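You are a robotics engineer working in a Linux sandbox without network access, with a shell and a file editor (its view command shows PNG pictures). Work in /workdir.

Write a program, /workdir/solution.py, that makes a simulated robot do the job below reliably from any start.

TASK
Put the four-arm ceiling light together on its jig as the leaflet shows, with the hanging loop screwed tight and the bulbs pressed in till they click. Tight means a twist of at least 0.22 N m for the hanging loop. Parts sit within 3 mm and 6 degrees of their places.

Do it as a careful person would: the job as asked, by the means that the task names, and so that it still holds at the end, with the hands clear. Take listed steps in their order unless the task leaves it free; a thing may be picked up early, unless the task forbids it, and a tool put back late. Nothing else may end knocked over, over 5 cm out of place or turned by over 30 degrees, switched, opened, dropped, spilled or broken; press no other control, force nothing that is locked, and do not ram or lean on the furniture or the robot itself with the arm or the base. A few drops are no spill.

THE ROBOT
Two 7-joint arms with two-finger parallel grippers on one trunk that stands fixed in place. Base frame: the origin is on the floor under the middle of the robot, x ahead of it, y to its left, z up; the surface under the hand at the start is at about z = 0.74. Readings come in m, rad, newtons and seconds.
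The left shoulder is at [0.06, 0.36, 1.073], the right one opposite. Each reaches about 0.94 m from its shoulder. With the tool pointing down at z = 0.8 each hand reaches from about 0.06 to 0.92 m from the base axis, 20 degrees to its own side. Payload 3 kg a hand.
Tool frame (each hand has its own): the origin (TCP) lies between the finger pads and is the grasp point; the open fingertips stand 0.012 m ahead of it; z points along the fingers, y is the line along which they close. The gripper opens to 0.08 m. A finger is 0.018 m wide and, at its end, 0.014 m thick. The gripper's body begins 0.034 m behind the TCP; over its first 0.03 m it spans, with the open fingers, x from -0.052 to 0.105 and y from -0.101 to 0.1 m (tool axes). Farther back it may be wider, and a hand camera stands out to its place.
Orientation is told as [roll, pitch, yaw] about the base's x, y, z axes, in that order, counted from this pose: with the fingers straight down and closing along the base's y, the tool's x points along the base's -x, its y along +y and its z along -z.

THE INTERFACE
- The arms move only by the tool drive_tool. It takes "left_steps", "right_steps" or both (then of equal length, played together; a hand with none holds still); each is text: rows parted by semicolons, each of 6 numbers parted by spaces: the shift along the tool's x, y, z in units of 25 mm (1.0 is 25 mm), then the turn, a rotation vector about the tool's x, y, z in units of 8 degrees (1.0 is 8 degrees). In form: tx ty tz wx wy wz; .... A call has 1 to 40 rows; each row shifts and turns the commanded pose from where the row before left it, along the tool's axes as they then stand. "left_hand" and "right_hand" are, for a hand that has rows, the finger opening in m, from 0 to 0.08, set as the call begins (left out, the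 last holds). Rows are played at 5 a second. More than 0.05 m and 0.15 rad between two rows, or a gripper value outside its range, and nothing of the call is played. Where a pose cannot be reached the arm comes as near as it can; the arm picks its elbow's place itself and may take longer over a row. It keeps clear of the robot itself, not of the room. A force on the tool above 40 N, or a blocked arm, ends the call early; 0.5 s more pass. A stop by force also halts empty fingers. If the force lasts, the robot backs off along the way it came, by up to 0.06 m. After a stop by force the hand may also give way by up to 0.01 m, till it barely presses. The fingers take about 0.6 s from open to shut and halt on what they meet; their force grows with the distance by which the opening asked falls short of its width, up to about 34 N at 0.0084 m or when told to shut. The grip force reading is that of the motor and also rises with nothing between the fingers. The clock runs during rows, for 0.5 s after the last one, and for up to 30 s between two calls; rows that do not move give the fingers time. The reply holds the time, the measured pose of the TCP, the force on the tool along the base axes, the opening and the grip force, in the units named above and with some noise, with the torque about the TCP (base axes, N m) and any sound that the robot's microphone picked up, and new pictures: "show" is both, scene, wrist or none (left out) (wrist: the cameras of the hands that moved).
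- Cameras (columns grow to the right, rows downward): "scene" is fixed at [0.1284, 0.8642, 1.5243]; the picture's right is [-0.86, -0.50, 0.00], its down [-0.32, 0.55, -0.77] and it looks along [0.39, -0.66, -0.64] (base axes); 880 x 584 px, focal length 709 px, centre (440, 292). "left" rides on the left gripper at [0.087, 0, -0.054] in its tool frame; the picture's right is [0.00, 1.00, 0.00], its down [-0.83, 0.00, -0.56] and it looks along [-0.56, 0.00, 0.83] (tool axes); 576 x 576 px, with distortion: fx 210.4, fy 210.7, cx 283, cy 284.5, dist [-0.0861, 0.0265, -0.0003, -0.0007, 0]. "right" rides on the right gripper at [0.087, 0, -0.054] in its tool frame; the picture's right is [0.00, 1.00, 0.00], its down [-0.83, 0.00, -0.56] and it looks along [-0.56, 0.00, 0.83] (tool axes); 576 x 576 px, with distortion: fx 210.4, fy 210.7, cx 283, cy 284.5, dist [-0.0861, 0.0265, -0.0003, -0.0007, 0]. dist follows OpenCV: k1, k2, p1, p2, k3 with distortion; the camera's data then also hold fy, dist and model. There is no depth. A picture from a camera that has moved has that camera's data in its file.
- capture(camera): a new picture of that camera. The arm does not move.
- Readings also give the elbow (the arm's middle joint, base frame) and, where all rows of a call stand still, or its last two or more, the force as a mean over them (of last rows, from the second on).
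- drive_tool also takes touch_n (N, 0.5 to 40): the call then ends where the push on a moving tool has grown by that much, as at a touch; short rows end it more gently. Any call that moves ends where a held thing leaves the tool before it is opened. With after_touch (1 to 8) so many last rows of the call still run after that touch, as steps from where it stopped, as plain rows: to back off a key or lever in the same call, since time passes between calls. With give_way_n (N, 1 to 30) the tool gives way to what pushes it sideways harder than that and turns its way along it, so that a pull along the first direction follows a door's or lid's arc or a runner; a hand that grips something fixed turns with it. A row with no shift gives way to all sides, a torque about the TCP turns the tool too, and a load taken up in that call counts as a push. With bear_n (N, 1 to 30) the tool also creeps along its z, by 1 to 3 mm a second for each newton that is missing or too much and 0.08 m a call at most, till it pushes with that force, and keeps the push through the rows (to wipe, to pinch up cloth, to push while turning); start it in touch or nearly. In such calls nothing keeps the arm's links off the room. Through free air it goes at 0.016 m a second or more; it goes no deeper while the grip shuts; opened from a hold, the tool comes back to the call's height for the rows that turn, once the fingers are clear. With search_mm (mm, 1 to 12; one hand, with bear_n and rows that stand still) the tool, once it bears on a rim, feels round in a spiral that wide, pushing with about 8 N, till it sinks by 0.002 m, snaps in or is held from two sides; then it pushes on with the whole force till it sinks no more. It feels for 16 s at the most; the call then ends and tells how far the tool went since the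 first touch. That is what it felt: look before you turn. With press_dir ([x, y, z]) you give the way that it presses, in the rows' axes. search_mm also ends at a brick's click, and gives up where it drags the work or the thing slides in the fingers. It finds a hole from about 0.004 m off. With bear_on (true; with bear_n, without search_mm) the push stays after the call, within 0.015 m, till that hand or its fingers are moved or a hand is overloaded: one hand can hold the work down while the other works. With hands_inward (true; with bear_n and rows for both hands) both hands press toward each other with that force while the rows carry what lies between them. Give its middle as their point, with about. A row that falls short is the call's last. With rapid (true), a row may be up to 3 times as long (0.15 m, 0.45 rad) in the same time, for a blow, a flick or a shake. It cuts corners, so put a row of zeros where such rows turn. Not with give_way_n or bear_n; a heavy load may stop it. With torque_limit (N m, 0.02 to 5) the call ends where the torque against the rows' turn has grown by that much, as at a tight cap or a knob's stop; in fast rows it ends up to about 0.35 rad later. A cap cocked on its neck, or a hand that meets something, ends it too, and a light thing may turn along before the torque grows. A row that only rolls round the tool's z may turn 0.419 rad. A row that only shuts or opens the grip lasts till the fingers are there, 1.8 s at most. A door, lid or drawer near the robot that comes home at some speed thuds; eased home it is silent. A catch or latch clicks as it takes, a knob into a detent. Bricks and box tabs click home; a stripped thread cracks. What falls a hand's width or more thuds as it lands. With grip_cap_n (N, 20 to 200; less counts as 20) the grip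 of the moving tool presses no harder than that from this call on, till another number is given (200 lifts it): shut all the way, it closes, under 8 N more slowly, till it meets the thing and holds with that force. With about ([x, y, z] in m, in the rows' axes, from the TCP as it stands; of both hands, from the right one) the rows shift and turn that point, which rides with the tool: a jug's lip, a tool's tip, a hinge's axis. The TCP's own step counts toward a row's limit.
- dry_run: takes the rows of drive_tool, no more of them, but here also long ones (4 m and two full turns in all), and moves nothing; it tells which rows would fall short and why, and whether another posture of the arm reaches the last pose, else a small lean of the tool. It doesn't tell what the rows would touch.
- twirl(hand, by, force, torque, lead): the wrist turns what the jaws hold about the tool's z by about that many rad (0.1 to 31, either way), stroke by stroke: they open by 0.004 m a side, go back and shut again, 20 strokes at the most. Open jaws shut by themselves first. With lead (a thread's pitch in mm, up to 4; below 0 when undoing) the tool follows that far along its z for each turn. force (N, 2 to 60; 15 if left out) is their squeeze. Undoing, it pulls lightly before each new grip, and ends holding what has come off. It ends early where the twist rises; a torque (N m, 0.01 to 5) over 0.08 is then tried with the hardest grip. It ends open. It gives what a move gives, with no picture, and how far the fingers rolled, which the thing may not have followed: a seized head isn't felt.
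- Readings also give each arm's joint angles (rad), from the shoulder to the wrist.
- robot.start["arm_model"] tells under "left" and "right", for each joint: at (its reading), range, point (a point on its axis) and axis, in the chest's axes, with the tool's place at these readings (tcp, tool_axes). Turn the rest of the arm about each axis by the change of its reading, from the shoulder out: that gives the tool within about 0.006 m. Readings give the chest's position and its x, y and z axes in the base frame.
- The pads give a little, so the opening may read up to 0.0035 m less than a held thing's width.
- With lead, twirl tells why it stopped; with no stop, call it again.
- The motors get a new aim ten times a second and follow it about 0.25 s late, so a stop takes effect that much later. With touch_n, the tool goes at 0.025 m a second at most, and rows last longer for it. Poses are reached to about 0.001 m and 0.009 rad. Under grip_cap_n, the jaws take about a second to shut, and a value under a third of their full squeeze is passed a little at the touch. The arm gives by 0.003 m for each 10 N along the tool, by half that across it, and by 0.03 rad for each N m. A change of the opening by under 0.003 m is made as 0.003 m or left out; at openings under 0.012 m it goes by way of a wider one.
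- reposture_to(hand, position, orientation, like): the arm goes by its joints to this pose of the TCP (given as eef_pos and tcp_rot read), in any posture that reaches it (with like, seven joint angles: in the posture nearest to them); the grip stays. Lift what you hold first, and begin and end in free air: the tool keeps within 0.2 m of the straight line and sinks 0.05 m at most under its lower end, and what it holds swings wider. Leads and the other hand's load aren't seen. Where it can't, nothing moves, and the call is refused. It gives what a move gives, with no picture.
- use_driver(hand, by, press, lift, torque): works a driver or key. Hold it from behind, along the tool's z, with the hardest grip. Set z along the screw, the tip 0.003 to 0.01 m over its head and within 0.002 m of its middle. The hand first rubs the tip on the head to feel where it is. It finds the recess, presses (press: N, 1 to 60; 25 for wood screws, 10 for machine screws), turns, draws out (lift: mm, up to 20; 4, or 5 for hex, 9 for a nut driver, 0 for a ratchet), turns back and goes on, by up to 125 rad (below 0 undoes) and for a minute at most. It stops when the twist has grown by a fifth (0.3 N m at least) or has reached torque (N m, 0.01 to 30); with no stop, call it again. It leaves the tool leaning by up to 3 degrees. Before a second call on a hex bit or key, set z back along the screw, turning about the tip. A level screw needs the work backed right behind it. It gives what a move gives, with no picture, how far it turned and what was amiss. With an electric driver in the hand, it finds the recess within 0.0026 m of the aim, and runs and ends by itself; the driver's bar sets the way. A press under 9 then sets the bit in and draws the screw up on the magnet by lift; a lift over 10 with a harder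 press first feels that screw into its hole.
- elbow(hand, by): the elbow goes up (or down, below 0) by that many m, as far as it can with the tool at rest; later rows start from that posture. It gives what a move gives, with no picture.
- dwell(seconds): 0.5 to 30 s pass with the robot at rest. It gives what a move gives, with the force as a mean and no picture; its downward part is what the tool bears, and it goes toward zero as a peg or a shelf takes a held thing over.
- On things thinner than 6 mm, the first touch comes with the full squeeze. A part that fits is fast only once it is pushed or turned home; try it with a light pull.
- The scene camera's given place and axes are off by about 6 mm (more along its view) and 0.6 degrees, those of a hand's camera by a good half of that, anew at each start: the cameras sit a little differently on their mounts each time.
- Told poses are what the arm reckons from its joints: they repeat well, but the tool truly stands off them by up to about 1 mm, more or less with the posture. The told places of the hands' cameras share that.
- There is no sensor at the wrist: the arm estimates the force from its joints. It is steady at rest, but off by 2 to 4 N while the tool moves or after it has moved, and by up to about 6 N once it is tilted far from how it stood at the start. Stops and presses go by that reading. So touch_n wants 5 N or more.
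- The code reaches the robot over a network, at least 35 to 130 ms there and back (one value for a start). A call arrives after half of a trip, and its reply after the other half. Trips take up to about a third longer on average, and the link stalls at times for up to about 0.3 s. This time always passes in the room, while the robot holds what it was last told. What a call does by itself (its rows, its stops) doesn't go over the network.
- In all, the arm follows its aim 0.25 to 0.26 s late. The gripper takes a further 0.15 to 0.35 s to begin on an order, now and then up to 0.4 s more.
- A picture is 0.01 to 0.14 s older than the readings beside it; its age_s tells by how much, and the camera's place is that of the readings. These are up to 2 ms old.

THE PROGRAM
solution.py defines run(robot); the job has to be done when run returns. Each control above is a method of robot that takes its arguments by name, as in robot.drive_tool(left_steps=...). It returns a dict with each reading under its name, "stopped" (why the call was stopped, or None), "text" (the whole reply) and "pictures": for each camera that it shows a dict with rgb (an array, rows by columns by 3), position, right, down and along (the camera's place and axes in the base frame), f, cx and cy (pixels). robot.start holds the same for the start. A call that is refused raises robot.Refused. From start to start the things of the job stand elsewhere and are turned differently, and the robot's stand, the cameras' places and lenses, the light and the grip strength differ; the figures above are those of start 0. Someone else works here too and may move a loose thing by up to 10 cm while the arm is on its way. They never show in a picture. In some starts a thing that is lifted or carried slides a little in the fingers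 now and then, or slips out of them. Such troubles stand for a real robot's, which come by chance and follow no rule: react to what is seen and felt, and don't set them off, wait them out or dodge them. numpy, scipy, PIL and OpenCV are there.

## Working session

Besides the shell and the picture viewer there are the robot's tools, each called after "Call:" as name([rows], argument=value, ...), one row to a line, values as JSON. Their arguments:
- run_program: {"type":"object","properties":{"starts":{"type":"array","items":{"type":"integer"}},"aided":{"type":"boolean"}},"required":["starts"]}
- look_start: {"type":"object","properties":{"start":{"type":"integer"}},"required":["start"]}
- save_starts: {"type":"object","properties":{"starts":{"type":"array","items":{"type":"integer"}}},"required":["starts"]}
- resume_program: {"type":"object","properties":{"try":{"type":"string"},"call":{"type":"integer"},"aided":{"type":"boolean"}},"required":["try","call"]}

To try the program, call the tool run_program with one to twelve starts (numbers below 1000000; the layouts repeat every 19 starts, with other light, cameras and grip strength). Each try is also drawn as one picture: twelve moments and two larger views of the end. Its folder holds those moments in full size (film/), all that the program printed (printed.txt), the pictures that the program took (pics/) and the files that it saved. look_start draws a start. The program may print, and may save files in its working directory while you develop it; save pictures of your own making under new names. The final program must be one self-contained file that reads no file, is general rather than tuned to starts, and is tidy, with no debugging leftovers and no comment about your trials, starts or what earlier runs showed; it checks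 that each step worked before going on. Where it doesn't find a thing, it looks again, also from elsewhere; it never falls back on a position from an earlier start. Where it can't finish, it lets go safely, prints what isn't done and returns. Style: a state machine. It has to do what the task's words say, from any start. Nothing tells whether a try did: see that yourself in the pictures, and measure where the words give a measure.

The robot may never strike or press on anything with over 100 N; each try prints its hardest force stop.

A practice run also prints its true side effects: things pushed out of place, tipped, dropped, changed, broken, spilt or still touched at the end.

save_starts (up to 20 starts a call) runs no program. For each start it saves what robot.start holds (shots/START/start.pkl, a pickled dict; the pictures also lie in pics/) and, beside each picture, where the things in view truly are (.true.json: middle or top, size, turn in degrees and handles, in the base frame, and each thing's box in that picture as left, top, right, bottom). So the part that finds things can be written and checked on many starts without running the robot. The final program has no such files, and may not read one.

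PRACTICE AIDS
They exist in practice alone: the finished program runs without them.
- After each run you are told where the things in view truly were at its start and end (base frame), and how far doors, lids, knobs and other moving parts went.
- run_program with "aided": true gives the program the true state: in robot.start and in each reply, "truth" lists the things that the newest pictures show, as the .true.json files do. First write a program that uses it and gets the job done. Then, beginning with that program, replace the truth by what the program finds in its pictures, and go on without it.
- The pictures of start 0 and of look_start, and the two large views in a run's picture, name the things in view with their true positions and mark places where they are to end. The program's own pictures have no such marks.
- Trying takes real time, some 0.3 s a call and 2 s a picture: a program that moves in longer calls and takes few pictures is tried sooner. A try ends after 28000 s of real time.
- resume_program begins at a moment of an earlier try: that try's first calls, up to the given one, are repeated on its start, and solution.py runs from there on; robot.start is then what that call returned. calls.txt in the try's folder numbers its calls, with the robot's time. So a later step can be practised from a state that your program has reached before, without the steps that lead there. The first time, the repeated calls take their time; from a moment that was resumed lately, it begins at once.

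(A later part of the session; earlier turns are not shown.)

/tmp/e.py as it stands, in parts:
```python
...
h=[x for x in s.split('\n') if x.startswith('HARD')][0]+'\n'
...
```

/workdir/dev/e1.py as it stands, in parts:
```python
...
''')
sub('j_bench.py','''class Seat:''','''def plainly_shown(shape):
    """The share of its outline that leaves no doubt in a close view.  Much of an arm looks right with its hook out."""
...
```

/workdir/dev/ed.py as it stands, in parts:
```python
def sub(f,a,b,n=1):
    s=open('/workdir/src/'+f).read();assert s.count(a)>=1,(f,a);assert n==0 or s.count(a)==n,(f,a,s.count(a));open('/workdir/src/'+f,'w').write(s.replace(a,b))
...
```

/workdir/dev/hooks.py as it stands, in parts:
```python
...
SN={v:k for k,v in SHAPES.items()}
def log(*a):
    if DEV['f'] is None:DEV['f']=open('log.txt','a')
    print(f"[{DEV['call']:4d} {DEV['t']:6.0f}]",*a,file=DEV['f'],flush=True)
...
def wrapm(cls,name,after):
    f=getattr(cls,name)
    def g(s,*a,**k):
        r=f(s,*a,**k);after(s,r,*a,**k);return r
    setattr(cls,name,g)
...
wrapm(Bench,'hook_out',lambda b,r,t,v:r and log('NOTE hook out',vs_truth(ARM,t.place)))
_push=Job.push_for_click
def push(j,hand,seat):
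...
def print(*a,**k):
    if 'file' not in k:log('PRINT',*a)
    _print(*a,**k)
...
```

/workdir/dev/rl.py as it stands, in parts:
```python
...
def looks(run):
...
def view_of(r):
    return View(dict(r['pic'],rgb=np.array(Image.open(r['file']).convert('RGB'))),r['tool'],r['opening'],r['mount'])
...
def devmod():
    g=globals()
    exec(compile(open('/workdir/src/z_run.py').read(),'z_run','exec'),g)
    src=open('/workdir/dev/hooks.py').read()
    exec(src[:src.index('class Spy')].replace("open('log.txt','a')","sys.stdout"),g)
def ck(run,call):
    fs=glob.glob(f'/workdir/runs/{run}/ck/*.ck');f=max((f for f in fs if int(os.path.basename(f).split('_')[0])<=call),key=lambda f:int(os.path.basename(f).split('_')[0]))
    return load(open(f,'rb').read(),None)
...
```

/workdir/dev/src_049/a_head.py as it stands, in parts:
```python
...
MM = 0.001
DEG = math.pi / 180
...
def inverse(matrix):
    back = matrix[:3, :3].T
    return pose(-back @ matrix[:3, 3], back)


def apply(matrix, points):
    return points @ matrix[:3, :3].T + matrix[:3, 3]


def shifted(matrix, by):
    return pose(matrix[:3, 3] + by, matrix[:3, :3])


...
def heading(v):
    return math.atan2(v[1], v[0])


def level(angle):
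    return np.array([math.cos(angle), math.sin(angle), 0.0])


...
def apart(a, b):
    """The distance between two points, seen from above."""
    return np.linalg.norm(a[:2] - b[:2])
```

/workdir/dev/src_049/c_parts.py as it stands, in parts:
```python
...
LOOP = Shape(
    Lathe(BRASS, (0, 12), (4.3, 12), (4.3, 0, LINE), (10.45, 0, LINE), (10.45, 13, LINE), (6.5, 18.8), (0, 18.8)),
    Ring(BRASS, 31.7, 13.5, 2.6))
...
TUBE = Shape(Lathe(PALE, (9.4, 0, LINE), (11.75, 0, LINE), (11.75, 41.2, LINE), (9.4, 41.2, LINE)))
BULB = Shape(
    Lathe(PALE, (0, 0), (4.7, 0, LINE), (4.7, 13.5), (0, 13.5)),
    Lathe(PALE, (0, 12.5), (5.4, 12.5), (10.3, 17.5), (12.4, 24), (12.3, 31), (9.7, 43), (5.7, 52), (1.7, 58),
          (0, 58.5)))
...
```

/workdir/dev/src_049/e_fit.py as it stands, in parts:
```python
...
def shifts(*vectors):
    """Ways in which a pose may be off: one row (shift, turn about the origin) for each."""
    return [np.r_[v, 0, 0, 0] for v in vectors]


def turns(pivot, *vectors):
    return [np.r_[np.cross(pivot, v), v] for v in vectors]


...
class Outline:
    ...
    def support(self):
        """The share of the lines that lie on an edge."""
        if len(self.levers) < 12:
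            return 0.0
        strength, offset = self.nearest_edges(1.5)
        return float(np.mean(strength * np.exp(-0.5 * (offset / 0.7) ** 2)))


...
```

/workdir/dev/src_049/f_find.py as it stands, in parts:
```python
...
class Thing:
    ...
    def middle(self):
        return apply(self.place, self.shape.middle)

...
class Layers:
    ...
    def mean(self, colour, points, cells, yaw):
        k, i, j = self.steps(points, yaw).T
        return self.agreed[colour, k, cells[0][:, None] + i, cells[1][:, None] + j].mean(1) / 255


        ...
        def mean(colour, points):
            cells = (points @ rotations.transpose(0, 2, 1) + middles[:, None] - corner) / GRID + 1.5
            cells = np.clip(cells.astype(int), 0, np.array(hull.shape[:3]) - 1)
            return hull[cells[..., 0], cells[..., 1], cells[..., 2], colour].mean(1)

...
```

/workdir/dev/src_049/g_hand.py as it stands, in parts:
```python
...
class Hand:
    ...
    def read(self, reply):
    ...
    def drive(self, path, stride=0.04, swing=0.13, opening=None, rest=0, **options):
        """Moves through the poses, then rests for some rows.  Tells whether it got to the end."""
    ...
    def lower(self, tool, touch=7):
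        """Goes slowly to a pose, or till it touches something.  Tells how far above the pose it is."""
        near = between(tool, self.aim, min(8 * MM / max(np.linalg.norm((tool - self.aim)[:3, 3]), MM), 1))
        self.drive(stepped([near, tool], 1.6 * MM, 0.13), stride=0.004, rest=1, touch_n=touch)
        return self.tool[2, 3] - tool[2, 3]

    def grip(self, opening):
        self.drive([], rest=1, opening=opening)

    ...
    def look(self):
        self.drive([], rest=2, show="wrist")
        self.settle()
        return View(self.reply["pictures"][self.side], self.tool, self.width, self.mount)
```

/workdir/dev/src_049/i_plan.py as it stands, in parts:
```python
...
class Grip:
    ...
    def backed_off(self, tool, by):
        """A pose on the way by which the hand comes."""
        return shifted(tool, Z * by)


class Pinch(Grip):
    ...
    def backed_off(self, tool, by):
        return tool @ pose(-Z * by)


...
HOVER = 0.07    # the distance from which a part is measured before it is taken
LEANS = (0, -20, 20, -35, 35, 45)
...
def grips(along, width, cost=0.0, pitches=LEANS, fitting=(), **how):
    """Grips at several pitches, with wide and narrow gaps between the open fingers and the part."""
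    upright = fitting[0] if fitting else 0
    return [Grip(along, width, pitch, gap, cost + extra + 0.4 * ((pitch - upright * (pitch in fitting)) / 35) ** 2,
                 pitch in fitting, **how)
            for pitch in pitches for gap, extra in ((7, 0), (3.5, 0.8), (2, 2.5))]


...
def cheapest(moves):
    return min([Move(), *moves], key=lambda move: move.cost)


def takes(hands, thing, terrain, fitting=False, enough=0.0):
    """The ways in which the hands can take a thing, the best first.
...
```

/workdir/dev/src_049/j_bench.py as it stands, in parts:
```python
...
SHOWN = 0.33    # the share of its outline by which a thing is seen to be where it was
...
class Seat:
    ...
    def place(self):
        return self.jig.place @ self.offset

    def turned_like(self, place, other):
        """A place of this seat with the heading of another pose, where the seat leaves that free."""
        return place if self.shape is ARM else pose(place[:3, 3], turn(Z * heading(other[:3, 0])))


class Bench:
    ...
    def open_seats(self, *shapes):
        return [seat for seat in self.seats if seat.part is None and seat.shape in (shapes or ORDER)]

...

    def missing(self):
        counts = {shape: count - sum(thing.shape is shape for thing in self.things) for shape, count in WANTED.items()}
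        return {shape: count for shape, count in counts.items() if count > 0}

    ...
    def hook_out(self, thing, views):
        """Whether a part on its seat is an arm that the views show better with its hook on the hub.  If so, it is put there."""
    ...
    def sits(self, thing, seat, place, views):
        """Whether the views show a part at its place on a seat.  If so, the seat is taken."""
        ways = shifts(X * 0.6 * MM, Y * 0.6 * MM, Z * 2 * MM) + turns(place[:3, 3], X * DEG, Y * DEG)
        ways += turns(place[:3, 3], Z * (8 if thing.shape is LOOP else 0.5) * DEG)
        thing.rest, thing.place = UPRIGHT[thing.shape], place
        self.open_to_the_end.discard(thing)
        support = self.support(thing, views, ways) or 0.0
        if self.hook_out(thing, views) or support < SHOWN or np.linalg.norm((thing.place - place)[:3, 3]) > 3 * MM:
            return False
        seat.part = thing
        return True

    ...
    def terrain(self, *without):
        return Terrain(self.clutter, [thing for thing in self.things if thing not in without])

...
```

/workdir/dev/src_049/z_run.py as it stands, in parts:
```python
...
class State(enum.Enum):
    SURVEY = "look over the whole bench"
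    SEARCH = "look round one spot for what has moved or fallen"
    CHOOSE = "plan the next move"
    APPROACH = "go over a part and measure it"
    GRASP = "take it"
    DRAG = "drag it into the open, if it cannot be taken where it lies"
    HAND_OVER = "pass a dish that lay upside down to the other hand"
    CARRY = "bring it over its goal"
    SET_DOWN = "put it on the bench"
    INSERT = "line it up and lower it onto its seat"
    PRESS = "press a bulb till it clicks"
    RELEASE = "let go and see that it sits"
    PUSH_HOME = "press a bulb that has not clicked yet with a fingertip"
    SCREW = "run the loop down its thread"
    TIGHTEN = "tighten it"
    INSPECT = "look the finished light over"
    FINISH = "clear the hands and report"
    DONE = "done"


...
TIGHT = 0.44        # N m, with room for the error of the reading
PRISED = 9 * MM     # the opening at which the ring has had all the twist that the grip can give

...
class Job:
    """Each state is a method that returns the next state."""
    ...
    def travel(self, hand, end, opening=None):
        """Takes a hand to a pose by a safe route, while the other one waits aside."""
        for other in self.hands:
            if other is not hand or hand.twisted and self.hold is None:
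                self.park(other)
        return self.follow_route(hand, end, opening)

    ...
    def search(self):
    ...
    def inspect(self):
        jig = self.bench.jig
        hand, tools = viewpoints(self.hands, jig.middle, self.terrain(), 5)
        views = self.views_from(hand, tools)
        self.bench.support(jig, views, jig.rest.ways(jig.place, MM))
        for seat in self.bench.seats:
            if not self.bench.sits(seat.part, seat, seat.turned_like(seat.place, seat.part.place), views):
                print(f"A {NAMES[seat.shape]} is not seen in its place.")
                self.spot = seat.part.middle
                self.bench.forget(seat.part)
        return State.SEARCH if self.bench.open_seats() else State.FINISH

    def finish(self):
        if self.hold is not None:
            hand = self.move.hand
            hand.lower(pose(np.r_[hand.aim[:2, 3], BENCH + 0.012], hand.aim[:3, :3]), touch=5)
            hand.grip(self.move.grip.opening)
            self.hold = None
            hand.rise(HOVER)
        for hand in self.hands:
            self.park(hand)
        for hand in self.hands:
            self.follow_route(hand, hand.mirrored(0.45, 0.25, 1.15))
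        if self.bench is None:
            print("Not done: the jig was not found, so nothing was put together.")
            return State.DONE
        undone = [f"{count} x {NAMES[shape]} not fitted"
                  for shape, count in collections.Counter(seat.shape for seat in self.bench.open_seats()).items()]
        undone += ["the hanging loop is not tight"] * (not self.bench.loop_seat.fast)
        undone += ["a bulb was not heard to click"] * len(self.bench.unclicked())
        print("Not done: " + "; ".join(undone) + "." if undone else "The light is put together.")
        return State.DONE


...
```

```bash
cd /workdir; sed -n 1,255p src/i_plan.py; sed -n 95,182p src/h_space.py
```

```text
# ---------------------------------------------------------------- planning

class Grip:
    """A way to hold a part, in millimetres and degrees.

    along, out, aside: where the tool stands: along the part's axis, along its x, and along the line of closing.
    skew: by how much the fingers are turned from closing square across a lying part.
    tips: how far they stay over the bench at least.
    flat: whether they must close square to the plane of a standing part.
    fits: whether the part can be put on the light like this, or only be moved."""

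    def __init__(self, along, width, pitch, gap, cost, fits, out=0, aside=0, skew=0, tips=2, flat=False):
        self.point, self.width, self.aside, self.tips = np.array([out, 0, along]) * MM, width * MM, aside * MM, tips * MM
        self.pitch, self.skew, self.cost, self.fits, self.flat = pitch * DEG, skew * DEG, cost, fits, flat
        self.opening = min(self.width + 2 * gap * MM, 0.08)

    def tool(self, place, yaw):
        rotation = tool_rotation(yaw, self.pitch)
        if stands(place):
            rotation = turn(turn_onto(Z, place[:3, 2])) @ rotation
        point = apply(place, self.point) + rotation[:, 1] * self.aside
        lowest = BENCH + self.tips - (finger_sections(self.opening)[:, 0] @ rotation[2]).min()
        return pose(np.r_[point[:2], max(point[2], lowest)], rotation)

    def tools(self, place):
        if stands(place) and not self.flat:
            return [self.tool(place, yaw) for yaw in YAWS]
        yaw = heading(place[:3, 0 if stands(place) else 2]) + self.skew
        return [self.tool(place, yaw), self.tool(place, yaw + math.pi)]

    def trouble(self, tool, thing, terrain):
        """What a pose costs over its crowding.  The fingertips must reach under the middle of a lying part."""
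        under = np.inf if stands(thing.place) else apply(thing.place, self.point)[2] - BENCH - self.tips
        return 0.0 if under > 3.5 * MM else 8.0 if under > 2 * MM else np.inf

    def follow(self, tool, before, place):
        """The pose of the tool that was planned for one place of the part, for a place near it."""
        axis = 0 if stands(before) else 2
        return self.tool(place, yaw_of(tool) + heading(place[:3, axis]) - heading(before[:3, axis]))

    def backed_off(self, tool, by):
        """A pose on the way by which the hand comes."""
        return shifted(tool, Z * by)


class Pinch(Grip):
    """The last resort for a part in any attitude: the hand comes along its own axis, from any side."""

    def __init__(self, shape, along, width, out=0, spins=range(0, 360, 15), lay=np.eye(3)):
        super().__init__(along, width, 0, 6, 7, False, out, tips=1)
        self.shape = shape
        self.rotations = lay @ np.array([tool_rotation(spin * DEG, pitch) for spin in spins for pitch in YAWS])

    def tools(self, place):
        rotations = place[:3, :3] @ self.rotations
        rotations = rotations[(rotations[:, 2, 2] < -0.5) & (np.abs(rotations[:, 2, 1]) < 0.6)]
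        point = apply(place, self.point)
        tips = (rotations[:, 2] @ finger_sections(self.opening).reshape(-1, 3).T).min(1)
        raised = np.maximum(BENCH + self.tips - tips - point[2], 0)[:, None]
        on_pads = (np.abs(raised * rotations[:, 2]) < [11 * MM, 3 * MM, 11 * MM]).all(1)
        tools = [pose(origin, rotation) for origin, rotation in zip(point + Z * raised[on_pads], rotations[on_pads])]
        return np.reshape([tool for tool in tools if self.passes(inverse(tool) @ place)], (-1, 4, 4))

    def passes(self, hold):
        """Whether the open hand slides over the part without touching it."""
        x, y, z = apply(hold, self.shape.points).T
        fingers = (np.abs(x) < 13 * MM) & (np.abs(y) > self.opening / 2 - MM) & (z < 15 * MM)
        return not np.any(fingers | (z < np.where(np.abs(x) < 29 * MM, -31 * MM, -41 * MM)))

    def trouble(self, tool, thing, terrain):
        way = np.array([self.backed_off(tool, HOVER * share) for share in (0.25, 0.5, 1)])
        return crowding(way, terrain, finger_points(self.opening)).max()

    def follow(self, tool, before, place):
        return place @ inverse(before) @ tool

    def backed_off(self, tool, by):
        return tool @ pose(-Z * by)


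class Drag(Grip):
    """No grip at all: the shut fingertips press on top of a low part to drag it."""

    def __init__(self):
        super().__init__(0, 0, 0, 0, 5, False)

    def tools(self, points):
        """Poses in which the tips rest on the top of a part, or on either end of its ridge."""
        ridge = points[points[:, 2] > points[:, 2].max() - 4 * MM]
        top = ridge[ridge[:, 2] > ridge[:, 2].max() - MM].mean(0)
        along = (ridge - top) @ np.linalg.svd(ridge - ridge.mean(0), full_matrices=False)[2][0]
        ends = [max(ridge[side > side.max() - 5 * MM], key=lambda point: point[2]) for side in (along, -along)]
        tips, tools = finger_sections(0)[:, 0].reshape(-1, 3), []
        for yaw, pitch, roll in itertools.product(YAWS, (*LEANS, 55, 62), (0, -22, 22)):
            rotation = tool_rotation(yaw, pitch * DEG) @ turn(X * roll * DEG)
            corners = tips @ rotation.T
            lowest = corners[corners[:, 2] < corners[:, 2].min() + MM].mean(0)
            tools += [(pose(point - lowest, rotation), 1.5 * (point is not top) + 2 * (roll != 0)) for point in (top, *ends)]
        return map(np.array, zip(*tools))

    def follow(self, tool, before, place):
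        return shifted(tool, (place - before)[:3, 3])


HOVER = 0.07    # the distance from which a part is measured before it is taken
LEANS = (0, -20, 20, -35, 35, 45)
SLIGHT = (0, -12, 12)
YAWS = np.arange(24) * 15 * DEG


def grips(along, width, cost=0.0, pitches=LEANS, fitting=(), **how):
    """Grips at several pitches, with wide and narrow gaps between the open fingers and the part."""
    upright = fitting[0] if fitting else 0
    return [Grip(along, width, pitch, gap, cost + extra + 0.4 * ((pitch - upright * (pitch in fitting)) / 35) ** 2,
                 pitch in fitting, **how)
            for pitch in pitches for gap, extra in ((7, 0), (3.5, 0.8), (2, 2.5))]


def mirrored(along, width, cost, pitches=LEANS, aside=0, skew=0, square=0, tips=2):
    return [grip for sign in (-1, 1)
            for grip in grips(along, width, cost, pitches, aside=sign * aside, skew=square + sign * skew, tips=tips)]


def propped(along, width):
    """Grips for a part that lies over a leg of the jig, or on the rack."""
    return grips(along, width, 3, tips=10) + grips(along, width, 4, tips=17)


STANDING_GRIPS = {
    ARM: (grips(66, 16.9, fitting=LEANS)
          + [grip for out in (-45, -75) for grip in grips(19, 9, 3, out=out, flat=True)]),      # by the bar
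    COLUMN: grips(79, 24, fitting=LEANS),
    LOOP: grips(40, 6, fitting=LEANS, flat=True),
    DISH: (grips(17, 57.4, fitting=LEANS)
           + grips(0, 57.4, 1.5, tips=10)                   # over a leg of the jig
           + mirrored(0, 4.5, 3, SLIGHT, aside=26.5, tips=10)),     # by the wall
    TUBE: grips(34, 23.5, fitting=LEANS) + grips(47, 23.5, 1.5, (0, -20, 20))}
LYING_GRIPS = {
    ARM: (grips(62, 16.9, fitting=(45,)) + mirrored(62, 24, 2, skew=25)
          + [grip for out in (-35, -55, -75) for grip in grips(18.7, 11, 2, out=out, skew=90, tips=1)]),
    COLUMN: grips(42, 33.6, 0, (*LEANS, 55), (55, 45)) + grips(80, 24, 1.5, (45,), (45,)),
    DISH: grips(10, 57.4, fitting=(45,)),
    TUBE: grips(30, 23.5, fitting=(45,)) + grips(20.6, 41.2, 1.5, skew=90) + propped(30, 23.5),
    LOOP: (grips(8, 20.9, fitting=(45,)) + mirrored(6, 25, 1.5, skew=25)
           + grips(3, 20.9, 1) + grips(-2, 20.9, 2) + mirrored(0, 25, 2.5, skew=25)     # by the foot of its nut
           + propped(4, 20.9) + mirrored(4, 25, 4, skew=25, tips=10)
           + grips(31.7, 32.2, 2, SLIGHT, tips=1) + mirrored(31.7, 32.2, 2, SLIGHT, skew=35, tips=1)    # by the ring
           + grips(24, 47.8, 3, skew=90, tips=1)),          # end to end
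    BULB: (grips(29, 24.8, fitting=(45, 35)) + mirrored(28, 31, 1.5, skew=25) + propped(27, 24.8)
           + grips(3, 9.4, 2)                               # by the cap
           + grips(29.2, 58.5, 2.5, skew=90) + mirrored(29.2, 58.5, 4, skew=10, square=90)
           + mirrored(29.2, 73, 5, aside=7, square=90) + mirrored(29.2, 73, 5, aside=7, skew=10, square=90)
           + mirrored(29.2, 73, 5, aside=7, skew=-10, square=90))}


PINCHES = [Pinch(ARM, 66, 16.9), Pinch(ARM, 45, 16.9),
           *[Pinch(ARM, 18.7, 11, out, range(0, 360, 90), turn(Y * math.pi / 2)) for out in (-30, -50, -70)],
           Pinch(COLUMN, 79, 24), Pinch(COLUMN, 42, 33.6), Pinch(COLUMN, 1.5, 76),
           Pinch(LOOP, 7, 20.9), Pinch(LOOP, 31.7, 32.2, spins=range(0, 360, 90)),
           Pinch(DISH, 6, 57.4), Pinch(DISH, 13, 57.4),
           *[Pinch(TUBE, along, 23.5) for along in (8, 20, 33)], Pinch(BULB, 28, 24.8), Pinch(BULB, 7, 9.4)]


def stands(place):
    return place[2, 2] > 0.7


def flipped(place):
    return place[2, 2] < -0.7


def grips_for(shape, place):
    usual = {} if flipped(place) else STANDING_GRIPS if stands(place) else LYING_GRIPS
    return usual.get(shape, []) + [pinch for pinch in PINCHES if pinch.shape is shape]


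class Move:
    """A plan to take a thing with a hand and to put it at a goal: on a seat of the light, or aside.

    With a taker, the thing is handed over on the way, and that hand puts it at the goal."""

    def __init__(self, cost=np.inf, thing=None, hand=None, grip=None, tool=None, goal=None, seat=None, taker=None):
        self.cost, self.thing, self.hand, self.grip, self.tool = cost, thing, hand, grip, tool
        self.goal, self.seat, self.taker = goal, seat, taker
        self.missed = None      # the seat, if the thing would not go onto it

    @property
    def hold(self):
        """The pose of the thing in the tool frame."""
        return inverse(self.tool) @ self.thing.place


def cheapest(moves):
    return min([Move(), *moves], key=lambda move: move.cost)


def takes(hands, thing, terrain, fitting=False, enough=0.0):
    """The ways in which the hands can take a thing, the best first.

    Grips that cost more in themselves than one already found, by over enough, are left out."""
    choice, moves = [grip for grip in grips_for(thing.shape, thing.place) if grip.fits or not fitting], []
    covered = 15 * terrain.overhangs(thing)
    for tier in sorted({int(grip.cost) for grip in choice}):
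        if cheapest(moves).cost + enough < tier + covered:
            break
        batch = [(grip, np.array(grip.tools(thing.place))) for grip in choice if int(grip.cost) == tier]
        used = [grip for grip, tools in batch for _ in tools]
        costs = np.concatenate([grip.cost + crowding(tools, terrain, finger_points(grip.opening)) for grip, tools in batch])
        tools = np.vstack([tools for _, tools in batch])
        for k in np.flatnonzero(costs < np.inf):
            costs[k] += used[k].trouble(tools[k], thing, terrain)
        for hand in hands:
            totals = strain(hand, tools, terrain, costs + covered + 0.25 * hand.parked)
            moves += [Move(cost, thing, hand, grip, tool) for cost, grip, tool in zip(totals, used, tools) if cost < np.inf]
    return sorted(moves, key=lambda move: move.cost)


def distinct(moves, count):
    """The first moves that differ in their hand or in how the thing sits in it, apart from a round thing's turn."""
    chosen = []
    for move in moves:
        axes = slice(0 if move.thing.shape is ARM else 2, 3)
        if len(chosen) < count and all(other.hand is not move.hand or np.abs(other.hold - move.hold)[:3, axes].max() > 0.1
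                                       for other in chosen):
            chosen.append(move)
    return chosen


def best_seating(hand, shape, holds, seats, terrain):
    """Of all holds (with their costs), seats and turns on them the least awkward: its cost, hold, goal and seat."""
    spins = [pose(rotation=turn(Z * yaw)) for yaw in ([0] if shape is ARM else YAWS)]
    ways = [(k, seat.place @ spin, seat) for k in range(len(holds)) for seat in seats for spin in spins]
    tools = np.array([goal @ inverse(holds[k][1]) for k, goal, _ in ways])
    costs = crowding(tools, terrain, seats=np.array([goal[:3, 3] for _, goal, _ in ways]))
    costs = strain(hand, tools, terrain, costs + [holds[k][0] for k, _, _ in ways])
    return costs.min(), *ways[costs.argmin()]


def plan_fitting(hands, thing, seats, terrain):
    """The best move that takes a thing straight to one of the seats."""
    best, options = Move(), takes(hands, thing, terrain, True, 2)
    if thing.shape is ARM:
        for move in options:
            move.cost += 2.5 * (move.hold[0, 0] > 0.55)     # its bar would be hidden behind the fingers
    options = distinct(sorted(options, key=lambda move: move.cost), 80 if thing.shape is ARM else 8)
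    for hand in hands:
        own = [move for move in options if move.hand is hand and move.cost < best.cost]
        if own:
            cost, k, goal, seat = best_seating(hand, thing.shape, [(m.cost, m.hold) for m in own], seats, terrain)
            best = cheapest([best, Move(cost, thing, hand, own[k].grip, own[k].tool, goal, seat)])
    return best


OTHER_ARM = np.array([(0.06, 0.36), (0.30, 0.60)])      # its shoulder and its parked hand


class Terrain:
    """A map of heights.  What is clear of it can also be lifted straight up.

    With a ceiling, it leaves out what overhangs the bench above that height."""

    def __init__(self, clutter, things, ceiling=np.inf):
        self.clutter, self.things = clutter, things
        top = np.where(clutter > 0, BENCH + clutter, 0).astype(np.float32)
        for thing in things:
            points = apply(thing.place, thing.shape.points)
            points = points[points[:, 2] < ceiling]
            np.maximum.at(top.reshape(-1), cells_of(points), points[:, 2])
        top = cv2.morphologyEx(top, cv2.MORPH_CLOSE, np.ones((3, 3)))
        self.top = top
        self.grown = [cv2.dilate(top, disc(round(margin / CELL))).ravel() + np.float32(margin) for margin in MARGINS]

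    def room(self, points):
        """The margin that each set of points keeps from everything on the bench; below 0 if none."""
        cells, heights = cells_of(points), points[..., 2]
        room, going = np.full(len(points), -1.0), np.arange(len(points))
        for margin, top in zip(MARGINS, self.grown):
            going = going[(heights[going] > top[cells[going]]).all(1)]
            room[going] = margin
        return room

    def overhangs(self, thing):
        """Whether a thing lies partly under something that it would meet if it were lifted."""
        points = apply(thing.place, thing.shape.points)
        return np.mean(self.top.ravel()[cells_of(points)] > points[:, 2] + 0.03) > 0.02


def carried(tools, points):
    """Points of the tool frame at many poses of the tool."""
    tools = tools.astype(np.float32)
    return points.astype(np.float32) @ tools[:, :3, :3].transpose(0, 2, 1) + tools[:, None, :3, 3]


def tightness(room):
    return np.where(room < 0, np.inf, (6 * MM / (room + 2 * MM)) ** 2)


def crowding(tools, terrain, near=None, seats=None, lean=66 * DEG):
    """How little room the hand has at each pose.

    near: the fingers and their load, in the tool frame.
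    seats: for each pose, the spot on the light round which the parts are made to pass the hand.
    lean: how far the hand may lean from the vertical."""
    cost = np.where(tools[:, 2, 2] <= -math.cos(lean), 0.0, np.inf)
    for which in np.array_split(np.arange(len(tools)), len(tools) // 200 + 1):
        if near is not None:
            cost[which] += tightness(terrain.room(carried(tools[which], near)))
        which = which[cost[which] < np.inf]
        body = carried(tools[which], HAND_POINTS)
        if seats is not None:
            body[np.linalg.norm(body[..., :2] - seats[which, None, :2].astype(np.float32), axis=-1) < 36 * MM, 2] = 9
        cost[which] += np.where(body[..., 2].min(1) > BENCH + 4 * MM, 2 * tightness(terrain.room(body)), np.inf)
    return cost


def links_clear(chain, postures, terrain, berth):
    """Whether the links of an arm keep off the bench and the things on it, and give the other arm a berth."""
    tools, joints, _ = chain.forward(postures)
    flange, wrist, elbow = tools[:, :3, 3] - 0.2 * tools[:, :3, 2], joints[:, 5], joints[:, 3]
    middles = np.stack([flange, *[wrist + (elbow - wrist) * k / 5 for k in range(4)]], 1)
    links = (middles[:, :, None].astype(np.float32) + LINK_POINTS).reshape(len(postures), -1, 3)
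    clear = (terrain.room(links) == MARGINS[-1]) & (links[..., 2].min(1) > BENCH + 0.03)
    for spot in OTHER_ARM * [1, -np.sign(chain.points[0, 1])]:
        clear &= np.linalg.norm(middles[..., :2] - spot, axis=-1).min(1) > berth
    return clear


def strain(hand, tools, terrain, costs):
    """Adds to the costs of poses how near the joints come to their limits, and how often the hand has failed there.

    Rules out those where a link is in the way."""
    going, total = np.flatnonzero(costs < np.inf), np.full(len(tools), np.inf)
    if len(going):
        angles, leeway = hand.chain.solve(tools[going])
        clear = (leeway > LEEWAY) & links_clear(hand.chain, angles, terrain, 0.3)
        total[going[clear]] = costs[going[clear]] + (0.15 / leeway[clear]) ** 2
    for failed in hand.failures:
        total += 3 * (np.abs(tools - failed) < [0.3, 0.3, 0.3, 0.015]).all((1, 2))
    return total
```

```bash
cd /workdir; cat > dev/t72.py <<'E'
exec(open('/workdir/dev/rl.py').read())
import re
half=int(sys.argv[1]);E=[]
for d in sorted(glob.glob('/workdir/runs/049_*'))[half::2]:
    run=os.path.basename(d);txt=open(d+'/log.txt').read()
    c0=int(re.search(r'\[ *(\d+) +\d+\] INSPECT\n',txt)[1]);c1=int(re.search(r'\[ *(\d+) +\d+\]   INSPECTED',txt)[1])
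    L=looks(run);views=[view_of(r) for c,r in L.items() if c0<c<=c1]
    T=[r['truth'] for c,r in L.items() if c0<c<=c1]
    job,state,call=ck(run,c0);b=job.bench
    hub=np.array([round(b.jig.place[0,3]/.05)*.05,round((b.jig.place[1,3]-.03)/.05)*.05+.03])
    t0=time.time();b.support(b.jig,views,b.jig.rest.ways(b.jig.place,MM))
    print(run,len(views),state,'jig err',(b.jig.place[:2,3]-hub)*1e3,'yaw %.2f'%((heading(b.jig.place[:3,0])/DEG)%90-45))
    for arm in b.seats[:4]:
        u=arm.place[:3,0];t=arm.place[:3,1]
        a=(math.floor(heading(u)/(math.pi/2))+.5)*math.pi/2;nom=hub+.115*level(a)[:2]
        s=f'   {a/DEG:5.0f}';piv=b.jig.place[:3,3]+u*.026;row=[]
        for seat in [arm]+[x for x in b.seats if x.under is arm]:
            ways=shifts(X*.5*MM,Y*.5*MM,Z*MM)+turns(piv,Z*DEG)
            seat.part.place=seat.turned_like(seat.place,seat.part.place)
            sup=b.support(seat.part,views,ways)
            m=(seat.part.place-seat.place)[:3,3]*1e3
            key=SN[seat.shape].lower();tr=[q for TT in T for q in TT if key in q['name'] and np.linalg.norm(np.array(q['centre'][:2])-nom)<.01]
            e=np.r_[(np.array(tr[0]['centre'][:2])-nom)*1e3,0] if tr else np.full(3,np.nan)
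            s+=f' | {key} {m@t:5.1f}/{e@t:5.1f} {sup:.2f}';row.append((m@t,e@t))
        print(s);E.append(row)
    print('   ',time.time()-t0)
E=np.array(E);D=E[...,0]-E[...,1];print(np.nanmean(D,0),np.nanstd(D,0));M=np.nanmean(E[:,1:,1],1);print('arm vs mean',np.mean(E[:,0,0]-M),np.std(E[:,0,0]-M),'mean',np.mean(E[:,1:,0].mean(1)-M),np.std(E[:,1:,0].mean(1)-M))
E
python dev/t72.py 0 > dev/o1 & python dev/t72.py 1 > dev/o2; wait; cat dev/o1 dev/o2
```

```text
049_start128 5 State.CHOOSE jig err [ 0.4 -0.4] yaw 0.07
      45 | arm  -0.5/  nan 0.61 | dish   0.7/  0.7 0.59 | tube  -0.2/ -0.7 0.63 | bulb   0.1/  0.0 0.58
     135 | arm  -2.1/  nan 0.51 | dish  -3.0/ -2.8 0.47 | tube  -3.1/ -2.8 0.60 | bulb  -2.9/  nan 0.57
    -135 | arm  -0.9/  nan 0.53 | dish  -0.3/  0.0 0.47 | tube  -0.6/  0.0 0.59 | bulb  -0.8/ -0.7 0.52
     -45 | arm  -1.8/  nan 0.56 | dish  -1.8/ -1.4 0.56 | tube  -0.9/ -0.7 0.58 | bulb  -1.2/ -1.4 0.55
    10.32571792602539
049_start130 5 State.CHOOSE jig err [-0.6 -0.5] yaw -0.04
      45 | arm  -0.6/  nan 0.69 | dish  -1.2/ -0.7 0.61 | tube  -1.3/ -0.7 0.72 | bulb  -0.9/ -1.4 0.64
     135 | arm  -1.9/  nan 0.75 | dish  -2.2/ -2.8 0.60 | tube  -2.3/ -2.8 0.63 | bulb  -1.8/ -1.4 0.72
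    -135 | arm  -1.7/  nan 0.64 | dish  -0.5/ -0.7 0.61 | tube  -1.0/ -0.7 0.71 | bulb  -1.0/  nan 0.67
     -45 | arm   0.1/  nan 0.56 | dish  -0.4/ -0.7 0.62 | tube  -0.6/ -1.4 0.72 | bulb  -1.0/ -1.4 0.65
    8.046491861343384
049_start132 5 State.CHOOSE jig err [0.1 1.2] yaw 0.04
      45 | arm   0.1/  nan 0.65 | dish  -0.1/ -0.0 0.65 | tube  -0.0/  0.7 0.71 | bulb  -0.5/  0.7 0.68
     135 | arm  -1.1/  nan 0.58 | dish  -1.4/ -1.4 0.65 | tube  -1.2/ -0.7 0.67 | bulb  -1.3/ -1.4 0.60
    -135 | arm  -1.6/  nan 0.66 | dish  -2.0/ -2.1 0.58 | tube  -1.7/ -2.1 0.62 | bulb  -1.2/  nan 0.66
     -45 | arm  -1.1/  nan 0.76 | dish  -0.8/ -0.7 0.73 | tube  -0.3/  0.0 0.71 | bulb  -1.2/ -0.7 0.58
    8.308709621429443
049_start134 5 State.CHOOSE jig err [-0.5  0.7] yaw 0.09
      45 | arm  -0.6/  nan 0.65 | dish  -0.4/ -0.0 0.70 | tube  -1.2/ -0.7 0.72 | bulb  -0.2/  nan 0.65
     135 | arm  -0.5/  nan 0.67 | dish  -0.9/ -0.7 0.65 | tube  -1.5/ -1.4 0.64 | bulb  -0.9/ -1.4 0.60
    -135 | arm   0.2/  nan 0.71 | dish  -0.6/ -0.7 0.59 | tube   0.3/  0.0 0.67 | bulb   0.7/  0.0 0.61
     -45 | arm  -1.2/  nan 0.68 | dish  -1.1/ -0.7 0.69 | tube  -0.6/ -0.7 0.73 | bulb  -1.6/ -0.7 0.64
    9.524762392044067
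049_start136 5 State.CHOOSE jig err [ 0.1 -0.3] yaw 0.05
      45 | arm  -0.2/  nan 0.63 | dish  -0.7/ -0.0 0.66 | tube  -0.3/ -0.7 0.71 | bulb  -0.4/  nan 0.63
     135 | arm  -0.4/  nan 0.68 | dish  -1.4/ -1.4 0.59 | tube  -0.0/  0.0 0.69 | bulb  -0.9/ -0.7 0.71
    -135 | arm  -2.0/  nan 0.65 | dish  -1.4/ -1.4 0.60 | tube  -1.5/ -1.4 0.59 | bulb  -0.9/ -1.4 0.57
     -45 | arm  -0.7/  nan 0.64 | dish   0.2/  0.7 0.61 | tube   0.2/  0.7 0.70 | bulb   0.3/  0.0 0.67
    6.757850885391235
049_start138 5 State.CHOOSE jig err [ 0.7 -0.4] yaw 0.04
      45 | arm  -1.2/  nan 0.67 | dish  -2.5/ -2.8 0.66 | tube  -2.2/ -2.1 0.73 | bulb  -1.5/  nan 0.66
     135 | arm   0.5/  nan 0.64 | dish  -0.7/ -0.7 0.59 | tube   0.5/  0.0 0.70 | bulb  -0.2/ -0.7 0.72
    -135 | arm  -0.8/  nan 0.67 | dish   0.3/  0.7 0.60 | tube  -0.1/  0.0 0.63 | bulb  -0.4/  0.0 0.59
     -45 | arm  -1.4/  nan 0.69 | dish  -1.3/ -0.7 0.59 | tube  -1.4/ -1.4 0.64 | bulb  -0.8/ -0.7 0.61
    7.87801718711853
[ nan -0.1 -0.1  0. ] [nan 0.3 0.4 0.5]
arm vs mean -0.02517700757050508 0.7019300457287075 mean -0.032907165894274594 0.3036804297231512
049_start129 5 State.CHOOSE jig err [ 0.2 -0.2] yaw -0.04
      45 | arm  -0.3/  nan 0.73 | dish  -1.4/ -1.4 0.69 | tube   0.4/ -0.7 0.63 | bulb  -0.6/ -1.4 0.70
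     135 | arm  -0.6/  nan 0.64 | dish  -0.5/ -0.7 0.61 | tube  -0.9/ -0.7 0.68 | bulb  -0.3/  nan 0.67
    -135 | arm  -1.0/  nan 0.66 | dish  -0.4/ -0.0 0.55 | tube   0.0/ -0.7 0.69 | bulb  -0.3/ -0.7 0.67
     -45 | arm   0.2/  nan 0.66 | dish   0.5/  0.7 0.65 | tube   0.2/ -0.0 0.66 | bulb  -0.0/ -0.0 0.63
    9.49111819267273
049_start131 5 State.CHOOSE jig err [-0.6  1.2] yaw -0.01
      45 | arm  -0.9/  nan 0.63 | dish  -1.0/ -0.7 0.62 | tube  -1.9/ -1.4 0.69 | bulb  -1.4/  nan 0.70
     135 | arm  -2.0/  nan 0.70 | dish  -3.4/ -3.5 0.66 | tube  -3.0/ -2.8 0.70 | bulb  -2.9/ -2.8 0.63
    -135 | arm  -1.8/  nan 0.72 | dish  -1.4/ -1.4 0.68 | tube  -1.5/ -1.4 0.75 | bulb  -1.7/ -1.4 0.60
     -45 | arm  -1.4/  nan 0.72 | dish  -1.7/ -1.4 0.60 | tube  -1.0/ -0.7 0.70 | bulb  -1.7/ -1.4 0.66
    7.878781318664551
049_start133 5 State.CHOOSE jig err [ 0.4 -0.4] yaw -0.01
      45 | arm  -1.6/  nan 0.62 | dish  -2.3/ -2.1 0.64 | tube  -1.3/ -0.7 0.58 | bulb  -1.6/ -1.4 0.57
     135 | arm  -0.4/  nan 0.52 | dish  -0.4/ -0.7 0.57 | tube  -0.4/ -0.7 0.55 | bulb  -0.2/ -0.0 0.61
    -135 | arm  -0.4/  nan 0.66 | dish  -0.4/ -0.0 0.55 | tube   0.3/ -0.0 0.48 | bulb  -0.1/ -0.0 0.64
     -45 | arm  -0.1/  nan 0.58 | dish   0.3/  0.7 0.64 | tube   0.5/  0.7 0.59 | bulb   0.5/ -0.0 0.56
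    9.276235580444336
049_start135 5 State.CHOOSE jig err [-1.  -0.2] yaw 0.08
      45 | arm  -0.2/  nan 0.61 | dish   0.0/  0.7 0.59 | tube  -0.5/  0.0 0.63 | bulb   0.0/  0.7 0.45
     135 | arm  -0.3/  nan 0.49 | dish  -1.9/ -2.1 0.52 | tube  -1.8/ -1.4 0.58 | bulb  -1.4/ -0.7 0.49
    -135 | arm  -0.1/  nan 0.55 | dish  -0.8/ -0.7 0.55 | tube  -0.2/ -0.7 0.56 | bulb   0.0/  nan 0.58
     -45 | arm  -0.3/  nan 0.56 | dish   1.5/  1.4 0.55 | tube   1.4/  1.4 0.53 | bulb   1.3/  1.4 0.46
    9.481594562530518
049_start137 5 State.CHOOSE jig err [-1.1 -0.3] yaw -0.04
      45 | arm  -0.9/  nan 0.73 | dish  -1.6/ -2.1 0.66 | tube  -1.7/ -2.1 0.70 | bulb  -1.1/ -0.7 0.61
     135 | arm  -1.8/  nan 0.68 | dish  -2.7/ -2.8 0.66 | tube  -2.8/ -2.8 0.61 | bulb  -2.0/ -1.4 0.60
    -135 | arm  -0.3/  nan 0.79 | dish  -0.2/ -0.0 0.63 | tube   0.5/  0.7 0.70 | bulb   0.1/ -0.0 0.67
     -45 | arm   0.2/  nan 0.76 | dish   0.9/  0.7 0.62 | tube   0.9/  0.7 0.70 | bulb   0.6/  nan 0.60
    7.944573640823364
049_start146 5 State.CHOOSE jig err [0.1 0.1] yaw -0.03
      45 | arm   0.1/  nan 0.66 | dish  -0.8/ -0.7 0.70 | tube   0.1/ -0.0 0.79 | bulb  -0.2/  nan 0.67
     135 | arm  -0.2/  nan 0.63 | dish  -1.1/ -1.4 0.66 | tube  -0.6/ -0.7 0.70 | bulb  -0.6/ -0.7 0.66
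    -135 | arm  -0.7/  nan 0.68 | dish  -0.5/ -0.7 0.58 | tube  -0.6/ -0.7 0.71 | bulb  -0.3/ -0.7 0.70
     -45 | arm  -0.3/  nan 0.73 | dish   0.7/  0.7 0.68 | tube   0.2/  0.7 0.66 | bulb   0.0/ -0.0 0.71
    7.98846697807312
[ nan -0.   0.  -0.1] [nan 0.3 0.4 0.4]
arm vs mean 0.013476096764842885 0.6700099550566511 mean -0.009338394786619275 0.26470890971146765/workdir/dev/t72.py:27: RuntimeWarning: Mean of empty slice
  E=np.array(E);D=E[...,0]-E[...,1];print(np.nanmean(D,0),np.nanstd(D,0));M=np.nanmean(E[:,1:,1],1);print('arm vs mean',np.mean(E[:,0,0]-M),np.std(E[:,0,0]-M),'mean',np.mean(E[:,1:,0].mean(1)-M),np.std(E[:,1:,0].mean(1)-M))
numpy/lib/_nanfunctions_impl.py:2015: RuntimeWarning: Degrees of freedom <= 0 for slice.
  var = nanvar(a, axis=axis, dtype=dtype, out=out, ddof=ddof,
/workdir/dev/t72.py:27: RuntimeWarning: Mean of empty slice
  E=np.array(E);D=E[...,0]-E[...,1];print(np.nanmean(D,0),np.nanstd(D,0));M=np.nanmean(E[:,1:,1],1);print('arm vs mean',np.mean(E[:,0,0]-M),np.std(E[:,0,0]-M),'mean',np.mean(E[:,1:,0].mean(1)-M),np.std(E[:,1:,0].mean(1)-M))
numpy/lib/_nanfunctions_impl.py:2015: RuntimeWarning: Degrees of freedom <= 0 for slice.
  var = nanvar(a, axis=axis, dtype=dtype, out=out, ddof=ddof,
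```

```bash
cd /workdir; grep -n "STANDING_GRIPS" src/*.py; cat dev/ed.py; grep -n "class Rest" -A32 src/f_find.py; grep -n "INSPECT" runs/049_start131/log.txt runs/049_start128/log.txt runs/049_start137/log.txt runs/049_start138/log.txt; ls runs/049_start131/ck | sort -n | tail -4
```

```text
src/i_plan.py:131:STANDING_GRIPS = {
src/i_plan.py:175:    usual = {} if flipped(place) else STANDING_GRIPS if stands(place) else LYING_GRIPS
src/i_plan.py:354:HANDED_OVER = inverse(STANDING_GRIPS[DISH][0].tool(pose(Z * BENCH), 0)) @ pose(Z * BENCH)     # a dish in the taker's hand
src/z_run.py:280:            self.move = Move(0, move.thing, taker, STANDING_GRIPS[DISH][0], move.goal @ inverse(self.hold), move.goal)
def sub(f,a,b,n=1):
    s=open('/workdir/src/'+f).read();assert s.count(a)>=1,(f,a);assert n==0 or s.count(a)==n,(f,a,s.count(a));open('/workdir/src/'+f,'w').write(s.replace(a,b))
def between_(f,a,b,new):
    s=open('/workdir/src/'+f).read();i=s.index(a);j=s.index(b,i) if b else len(s);open('/workdir/src/'+f,'w').write(s[:i]+new+s[j:])
10:class Rest:
11-    """One way in which a shape rests on the bench.
12-
13-    tilt, roll: degrees by which its axis leans from the vertical, and by which it is turned about that axis.
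14-    period: the turn about the vertical after which it looks the same (0 if it is round).
15-    spins: turns about the vertical that its colours alone cannot tell apart.
16-    lowest: the height from which its colour stands out against the bench.
17-    slack: how freely its height and slope may vary, as when it is propped on something.
18-    sure: the share of its outline that the pictures must show.
19-    raised: the height of what it stands on."""
20-
21-    def __init__(self, shape, tilt=0, roll=0, period=360, spins=(0,), lowest=0.0, slack=None, sure=0.45, raised=0.0):
22-        self.shape, self.period, self.spins, self.sure = shape, period * DEG, spins, sure
23-        self.slack = float(tilt != 0) if slack is None else slack
24-        self.place = pose(rotation=turn(X * tilt * DEG) @ turn(Z * roll * DEG))
25-        corner = apply(self.place, shape.points)[:, 2].min() if tilt else 0
26-        self.place[:3, 3] = np.r_[-apply(self.place, shape.middle)[:2], raised - corner]
27-        self.probes = self.pick_probes(LAYERS[LAYERS > lowest])
28-
29-    def pick_probes(self, layers):
30-        """For each of its colours, points on the layers that should have it and points that should not."""
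31-        ticks = np.arange(-self.shape.radius - 9 * MM, self.shape.radius + 9 * MM, 2 * MM)
32-        points = np.stack(np.meshgrid(ticks, ticks, layers), -1).reshape(-1, 3)
33-        own = apply(inverse(self.place), points)
34-        away = self.shape.distance(own)
35-        plan = apply(self.place, self.shape.points[self.shape.colours != WOOD])[:, :2]
36-        aside = cKDTree(plan).query(points[:, :2])[0] > 3.5 * MM
37-        chance, probes = np.random.default_rng(0), []
38-        for colour in {solid.colour for solid in self.shape.solids} - {WOOD}:
39-            near = np.min([s.distance(own) for s in self.shape.solids if s.colour == colour], 0)
40-            inside = points[(near < -0.6 * MM) & (away > -8 * MM) & (away < 0)]
41-            outside = points[aside & (near > 4 * MM) & (near < 10 * MM)]
42-            probes.append((colour, *[chance.permutation(p)[:60] for p in (inside, outside)]))
runs/049_start131/log.txt:608:[ 564   1648] INSPECT
runs/049_start131/log.txt:633:[ 575   1689]   INSPECTED
runs/049_start128/log.txt:616:[ 567   1724] INSPECT
runs/049_start128/log.txt:642:[ 578   1764]   INSPECTED
runs/049_start128/log.txt:729:[ 624   1959] INSPECT
runs/049_start128/log.txt:754:[ 635   2011]   INSPECTED
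runs/049_start137/log.txt:733:[ 657   2012] INSPECT
runs/049_start137/log.txt:758:[ 668   2054]   INSPECTED
runs/049_start138/log.txt:594:[ 560   1743] INSPECT
runs/049_start138/log.txt:619:[ 576   1820]   INSPECTED
555_1636.9.ck
561_1644.0.ck
564_1647.6.ck
575_1689.2.ck
```

```bash
cd /workdir; python - <<'E'
exec(open('dev/ed.py').read())
sub('i_plan.py',"""    TUBE: grips(34, 23.5, fitting=LEANS) + grips(47, 23.5, 1.5, (0, -20, 20))}""","""    TUBE: grips(34, 23.5, fitting=LEANS) + grips(47, 23.5, 1.5, (0, -20, 20)),
    BULB: grips(31, 24.8)}""")
sub('j_bench.py',"""    def missing(self):
""","""    def askew(self, tolerance):
        \"\"\"For each arm on which a part stands farther off than that: its bulb, and the shift that would true it up.\"\"\"
        found = []
        for arm in self.seats[:4]:
            seats = [seat for seat in self.seats if seat.under is arm and seat.part]
            if any(apart(seat.place[:3, 3], seat.part.place[:3, 3]) > tolerance for seat in seats):
                across = arm.place[:3, 1]
                found.append((seats[-1].part, across * np.mean([(s.place - s.part.place)[:3, 3] @ across for s in seats])))
        return found

    def missing(self):
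""")
sub('j_bench.py',"""        ways += turns(place[:3, 3], Z * (8 if thing.shape is LOOP else 0.5) * DEG)
""","""        ways += turns(place[:3, 3], Z * (8 if thing.shape is LOOP else 0.5) * DEG) + turns(self.jig.middle, Z * 0.75 * DEG)
""")
sub('j_bench.py',"""        if self.hook_out(thing, views) or support < SHOWN or np.linalg.norm((thing.place - place)[:3, 3]) > 3 * MM:
""","""        off = np.linalg.norm((thing.place - place)[:3, 3] / [4.5 * MM, 4.5 * MM, 3 * MM])
        if self.hook_out(thing, views) or support < SHOWN or off > 1:
""")
sub('g_hand.py',"""    def grip(self, opening):
""","""    def creep(self, point):
        \"\"\"Edges sideways against the friction of what it holds, till the readings show the tool over a point.\"\"\"
        idle = self.force
        for _ in range(8):
            left = (point - self.tool[:3, 3]) * [1, 1, 0]
            if np.linalg.norm(left) < 0.4 * MM or np.linalg.norm(self.force - idle) > 12:
                break
            self.drive([shifted(self.aim, left * min(MM / np.linalg.norm(left), 1))], rest=2)

    def grip(self, opening):
""")
sub('z_run.py',"""    FINISH = "clear""","""    TRUE_UP = "turn an arm that stands askew back to the middle of its play"
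    FINISH = "clear""")
sub('z_run.py',"""PRISED = 9""","""ASKEW = 2.2 * MM    # how far off its place a part may be seen before its arm is trued up
PRISED = 9""")
sub('z_run.py',"""        return State.SEARCH if self.bench.open_seats() else State.FINISH

""","""        if self.bench.open_seats():
            return State.SEARCH
        return State.TRUE_UP if self.bench.askew(ASKEW) and self.counts[State.TRUE_UP] < 5 else State.FINISH

    def true_up(self):
        bulb, shift = max(self.bench.askew(ASKEW), key=lambda found: np.linalg.norm(found[1]))
        move = cheapest(takes(self.hands, bulb, self.bench.terrain(bulb)))
        hand, grip, planned = move.hand, move.grip, bulb.place
        if move.thing is None or not self.travel(hand, grip.backed_off(move.tool, 0.045), grip.opening):
            return State.FINISH
        self.bench.support(bulb, [hand.look()], shifts(X * MM, Y * MM, Z * 0.3 * MM))
        tool = shifted(move.tool, (bulb.place - planned)[:3, 3])
        hand.drive([grip.backed_off(tool, 0.035)], stride=0.012)
        if hand.lower(tool) < 3 * MM:
            hand.grip(0)
            centred = (inverse(hand.tool) @ tool)[1, 3]     # the fingers have moved the bulb to their middle
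            hand.creep(apply(hand.tool, Y * centred) + shift)
            hand.grip(grip.opening)
        hand.drive([grip.backed_off(hand.aim, HOVER)], stride=0.012)
        return State.INSPECT

""")
sub('z_run.py',"""        print("Not done: " + "; ".join""","""        undone += ["an arm stands askew"] * len(self.bench.askew(3 * MM))
        print("Not done: " + "; ".join""")
E
python - <<'E'
s=open('/workdir/dev/hooks.py').read()
s=s.replace("_push=Job.push_for_click","""wrapm(Bench,'askew',lambda b,r,tol:log('  NOTE askew',tol*1e3,[(t.middle[:2]*1e3,s*1e3) for t,s in r],'|',np.array([[(x.part.place-x.place)[:3,3]@a.place[:3,1]*1e3 for x in b.seats if x.under is a and x.part] for a in b.seats[:4]] if not b.open_seats() else []).tolist().__repr__()[:0],' '.join('%.0f:'%(heading(a.place[:3,0])/DEG)+','.join('%.1f'%((x.part.place-x.place)[:3,3]@a.place[:3,1]*1e3) for x in b.seats if x.under is a and x.part) for a in b.seats[:4])))
wrapm(Hand,'creep',lambda h,r,p:log('  NOTE creep left',(p-h.tool[:3,3])[:2]*1e3,'aim-tool',(h.aim-h.tool)[:2,3]*1e3,'F',h.force))
_push=Job.push_for_click""")
open('/workdir/dev/hooks.py','w').write(s)
E
echo 049_start131 > dev/resume.txt; sh dev/dev.sh
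```

```text
2886 lines
```

Call:
resume_program(try="049_start131", call=564, aided=true)

```text
start 131: the program ran to its end; ended at 1818 s after 44 calls; force stops 0; side effects: none; picture: runs/050_start131/film.png
truly, at the start (base frame, m): light arm middle [0.877, 0.443, 0.777], turned 174.0 degrees; glass dish middle [0.552, 0.037, 0.747], turned 57.0 degrees; candle tube middle [0.498, 0.306, 0.76], turned -173.0 degrees; light arm middle [0.636, 0.266, 0.777], turned -68.0 degrees; glass dish middle [0.938, -0.278, 0.747], turned -35.0 degrees; candle tube middle [0.474, -0.001, 0.76], turned 121.0 degrees; light arm middle [0.75, 0.408, 0.777], turned 121.0 degrees; glass dish middle [0.663, -0.122, 0.747], turned 109.0 degrees; candle tube middle [0.69, 0.023, 0.76], turned -106.0 degrees; light arm middle [0.574, 0.501, 0.777], turned -169.0 degrees; glass dish middle [0.569, -0.355, 0.747], turned -170.0 degrees; candle tube middle [0.671, -0.044, 0.76], turned 66.0 degrees; brass column middle [0.861, 0.539, 0.783], turned -142.0 degrees; candle bulb middle [0.468, -0.161, 0.752], turned -9.0 degrees; candle bulb middle [0.666, -0.316, 0.752], turned 8.0 degrees; candle bulb middle [0.858, -0.194, 0.752], turned -55.0 degrees
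truly, at the end (base frame, m): light arm middle [0.649, 0.081, 0.812], turned -136.0 degrees; glass dish middle [0.618, 0.05, 0.811], turned 102.0 degrees; candle tube middle [0.781, 0.049, 0.829], turned 8.0 degrees; light arm middle [0.749, 0.08, 0.812], turned -45.0 degrees; glass dish middle [0.78, 0.048, 0.811], turned 40.0 degrees; candle tube middle [0.619, 0.213, 0.829], turned -104.0 degrees; light arm middle [0.751, 0.18, 0.812], turned 44.0 degrees; glass dish middle [0.782, 0.211, 0.811], turned 64.0 degrees; candle tube middle [0.618, 0.05, 0.829], turned -91.0 degrees; light arm middle [0.65, 0.181, 0.812], turned 134.0 degrees; glass dish middle [0.619, 0.213, 0.811], turned -79.0 degrees; candle tube middle [0.782, 0.21, 0.829], turned 81.0 degrees; brass column middle [0.7, 0.131, 0.841], turned 35.0 degrees; candle bulb middle [0.619, 0.212, 0.868], turned 61.0 degrees; candle bulb middle [0.618, 0.05, 0.868], turned -75.0 degrees; candle bulb middle [0.78, 0.049, 0.868], turned -120.0 degrees
The light is put together.
```

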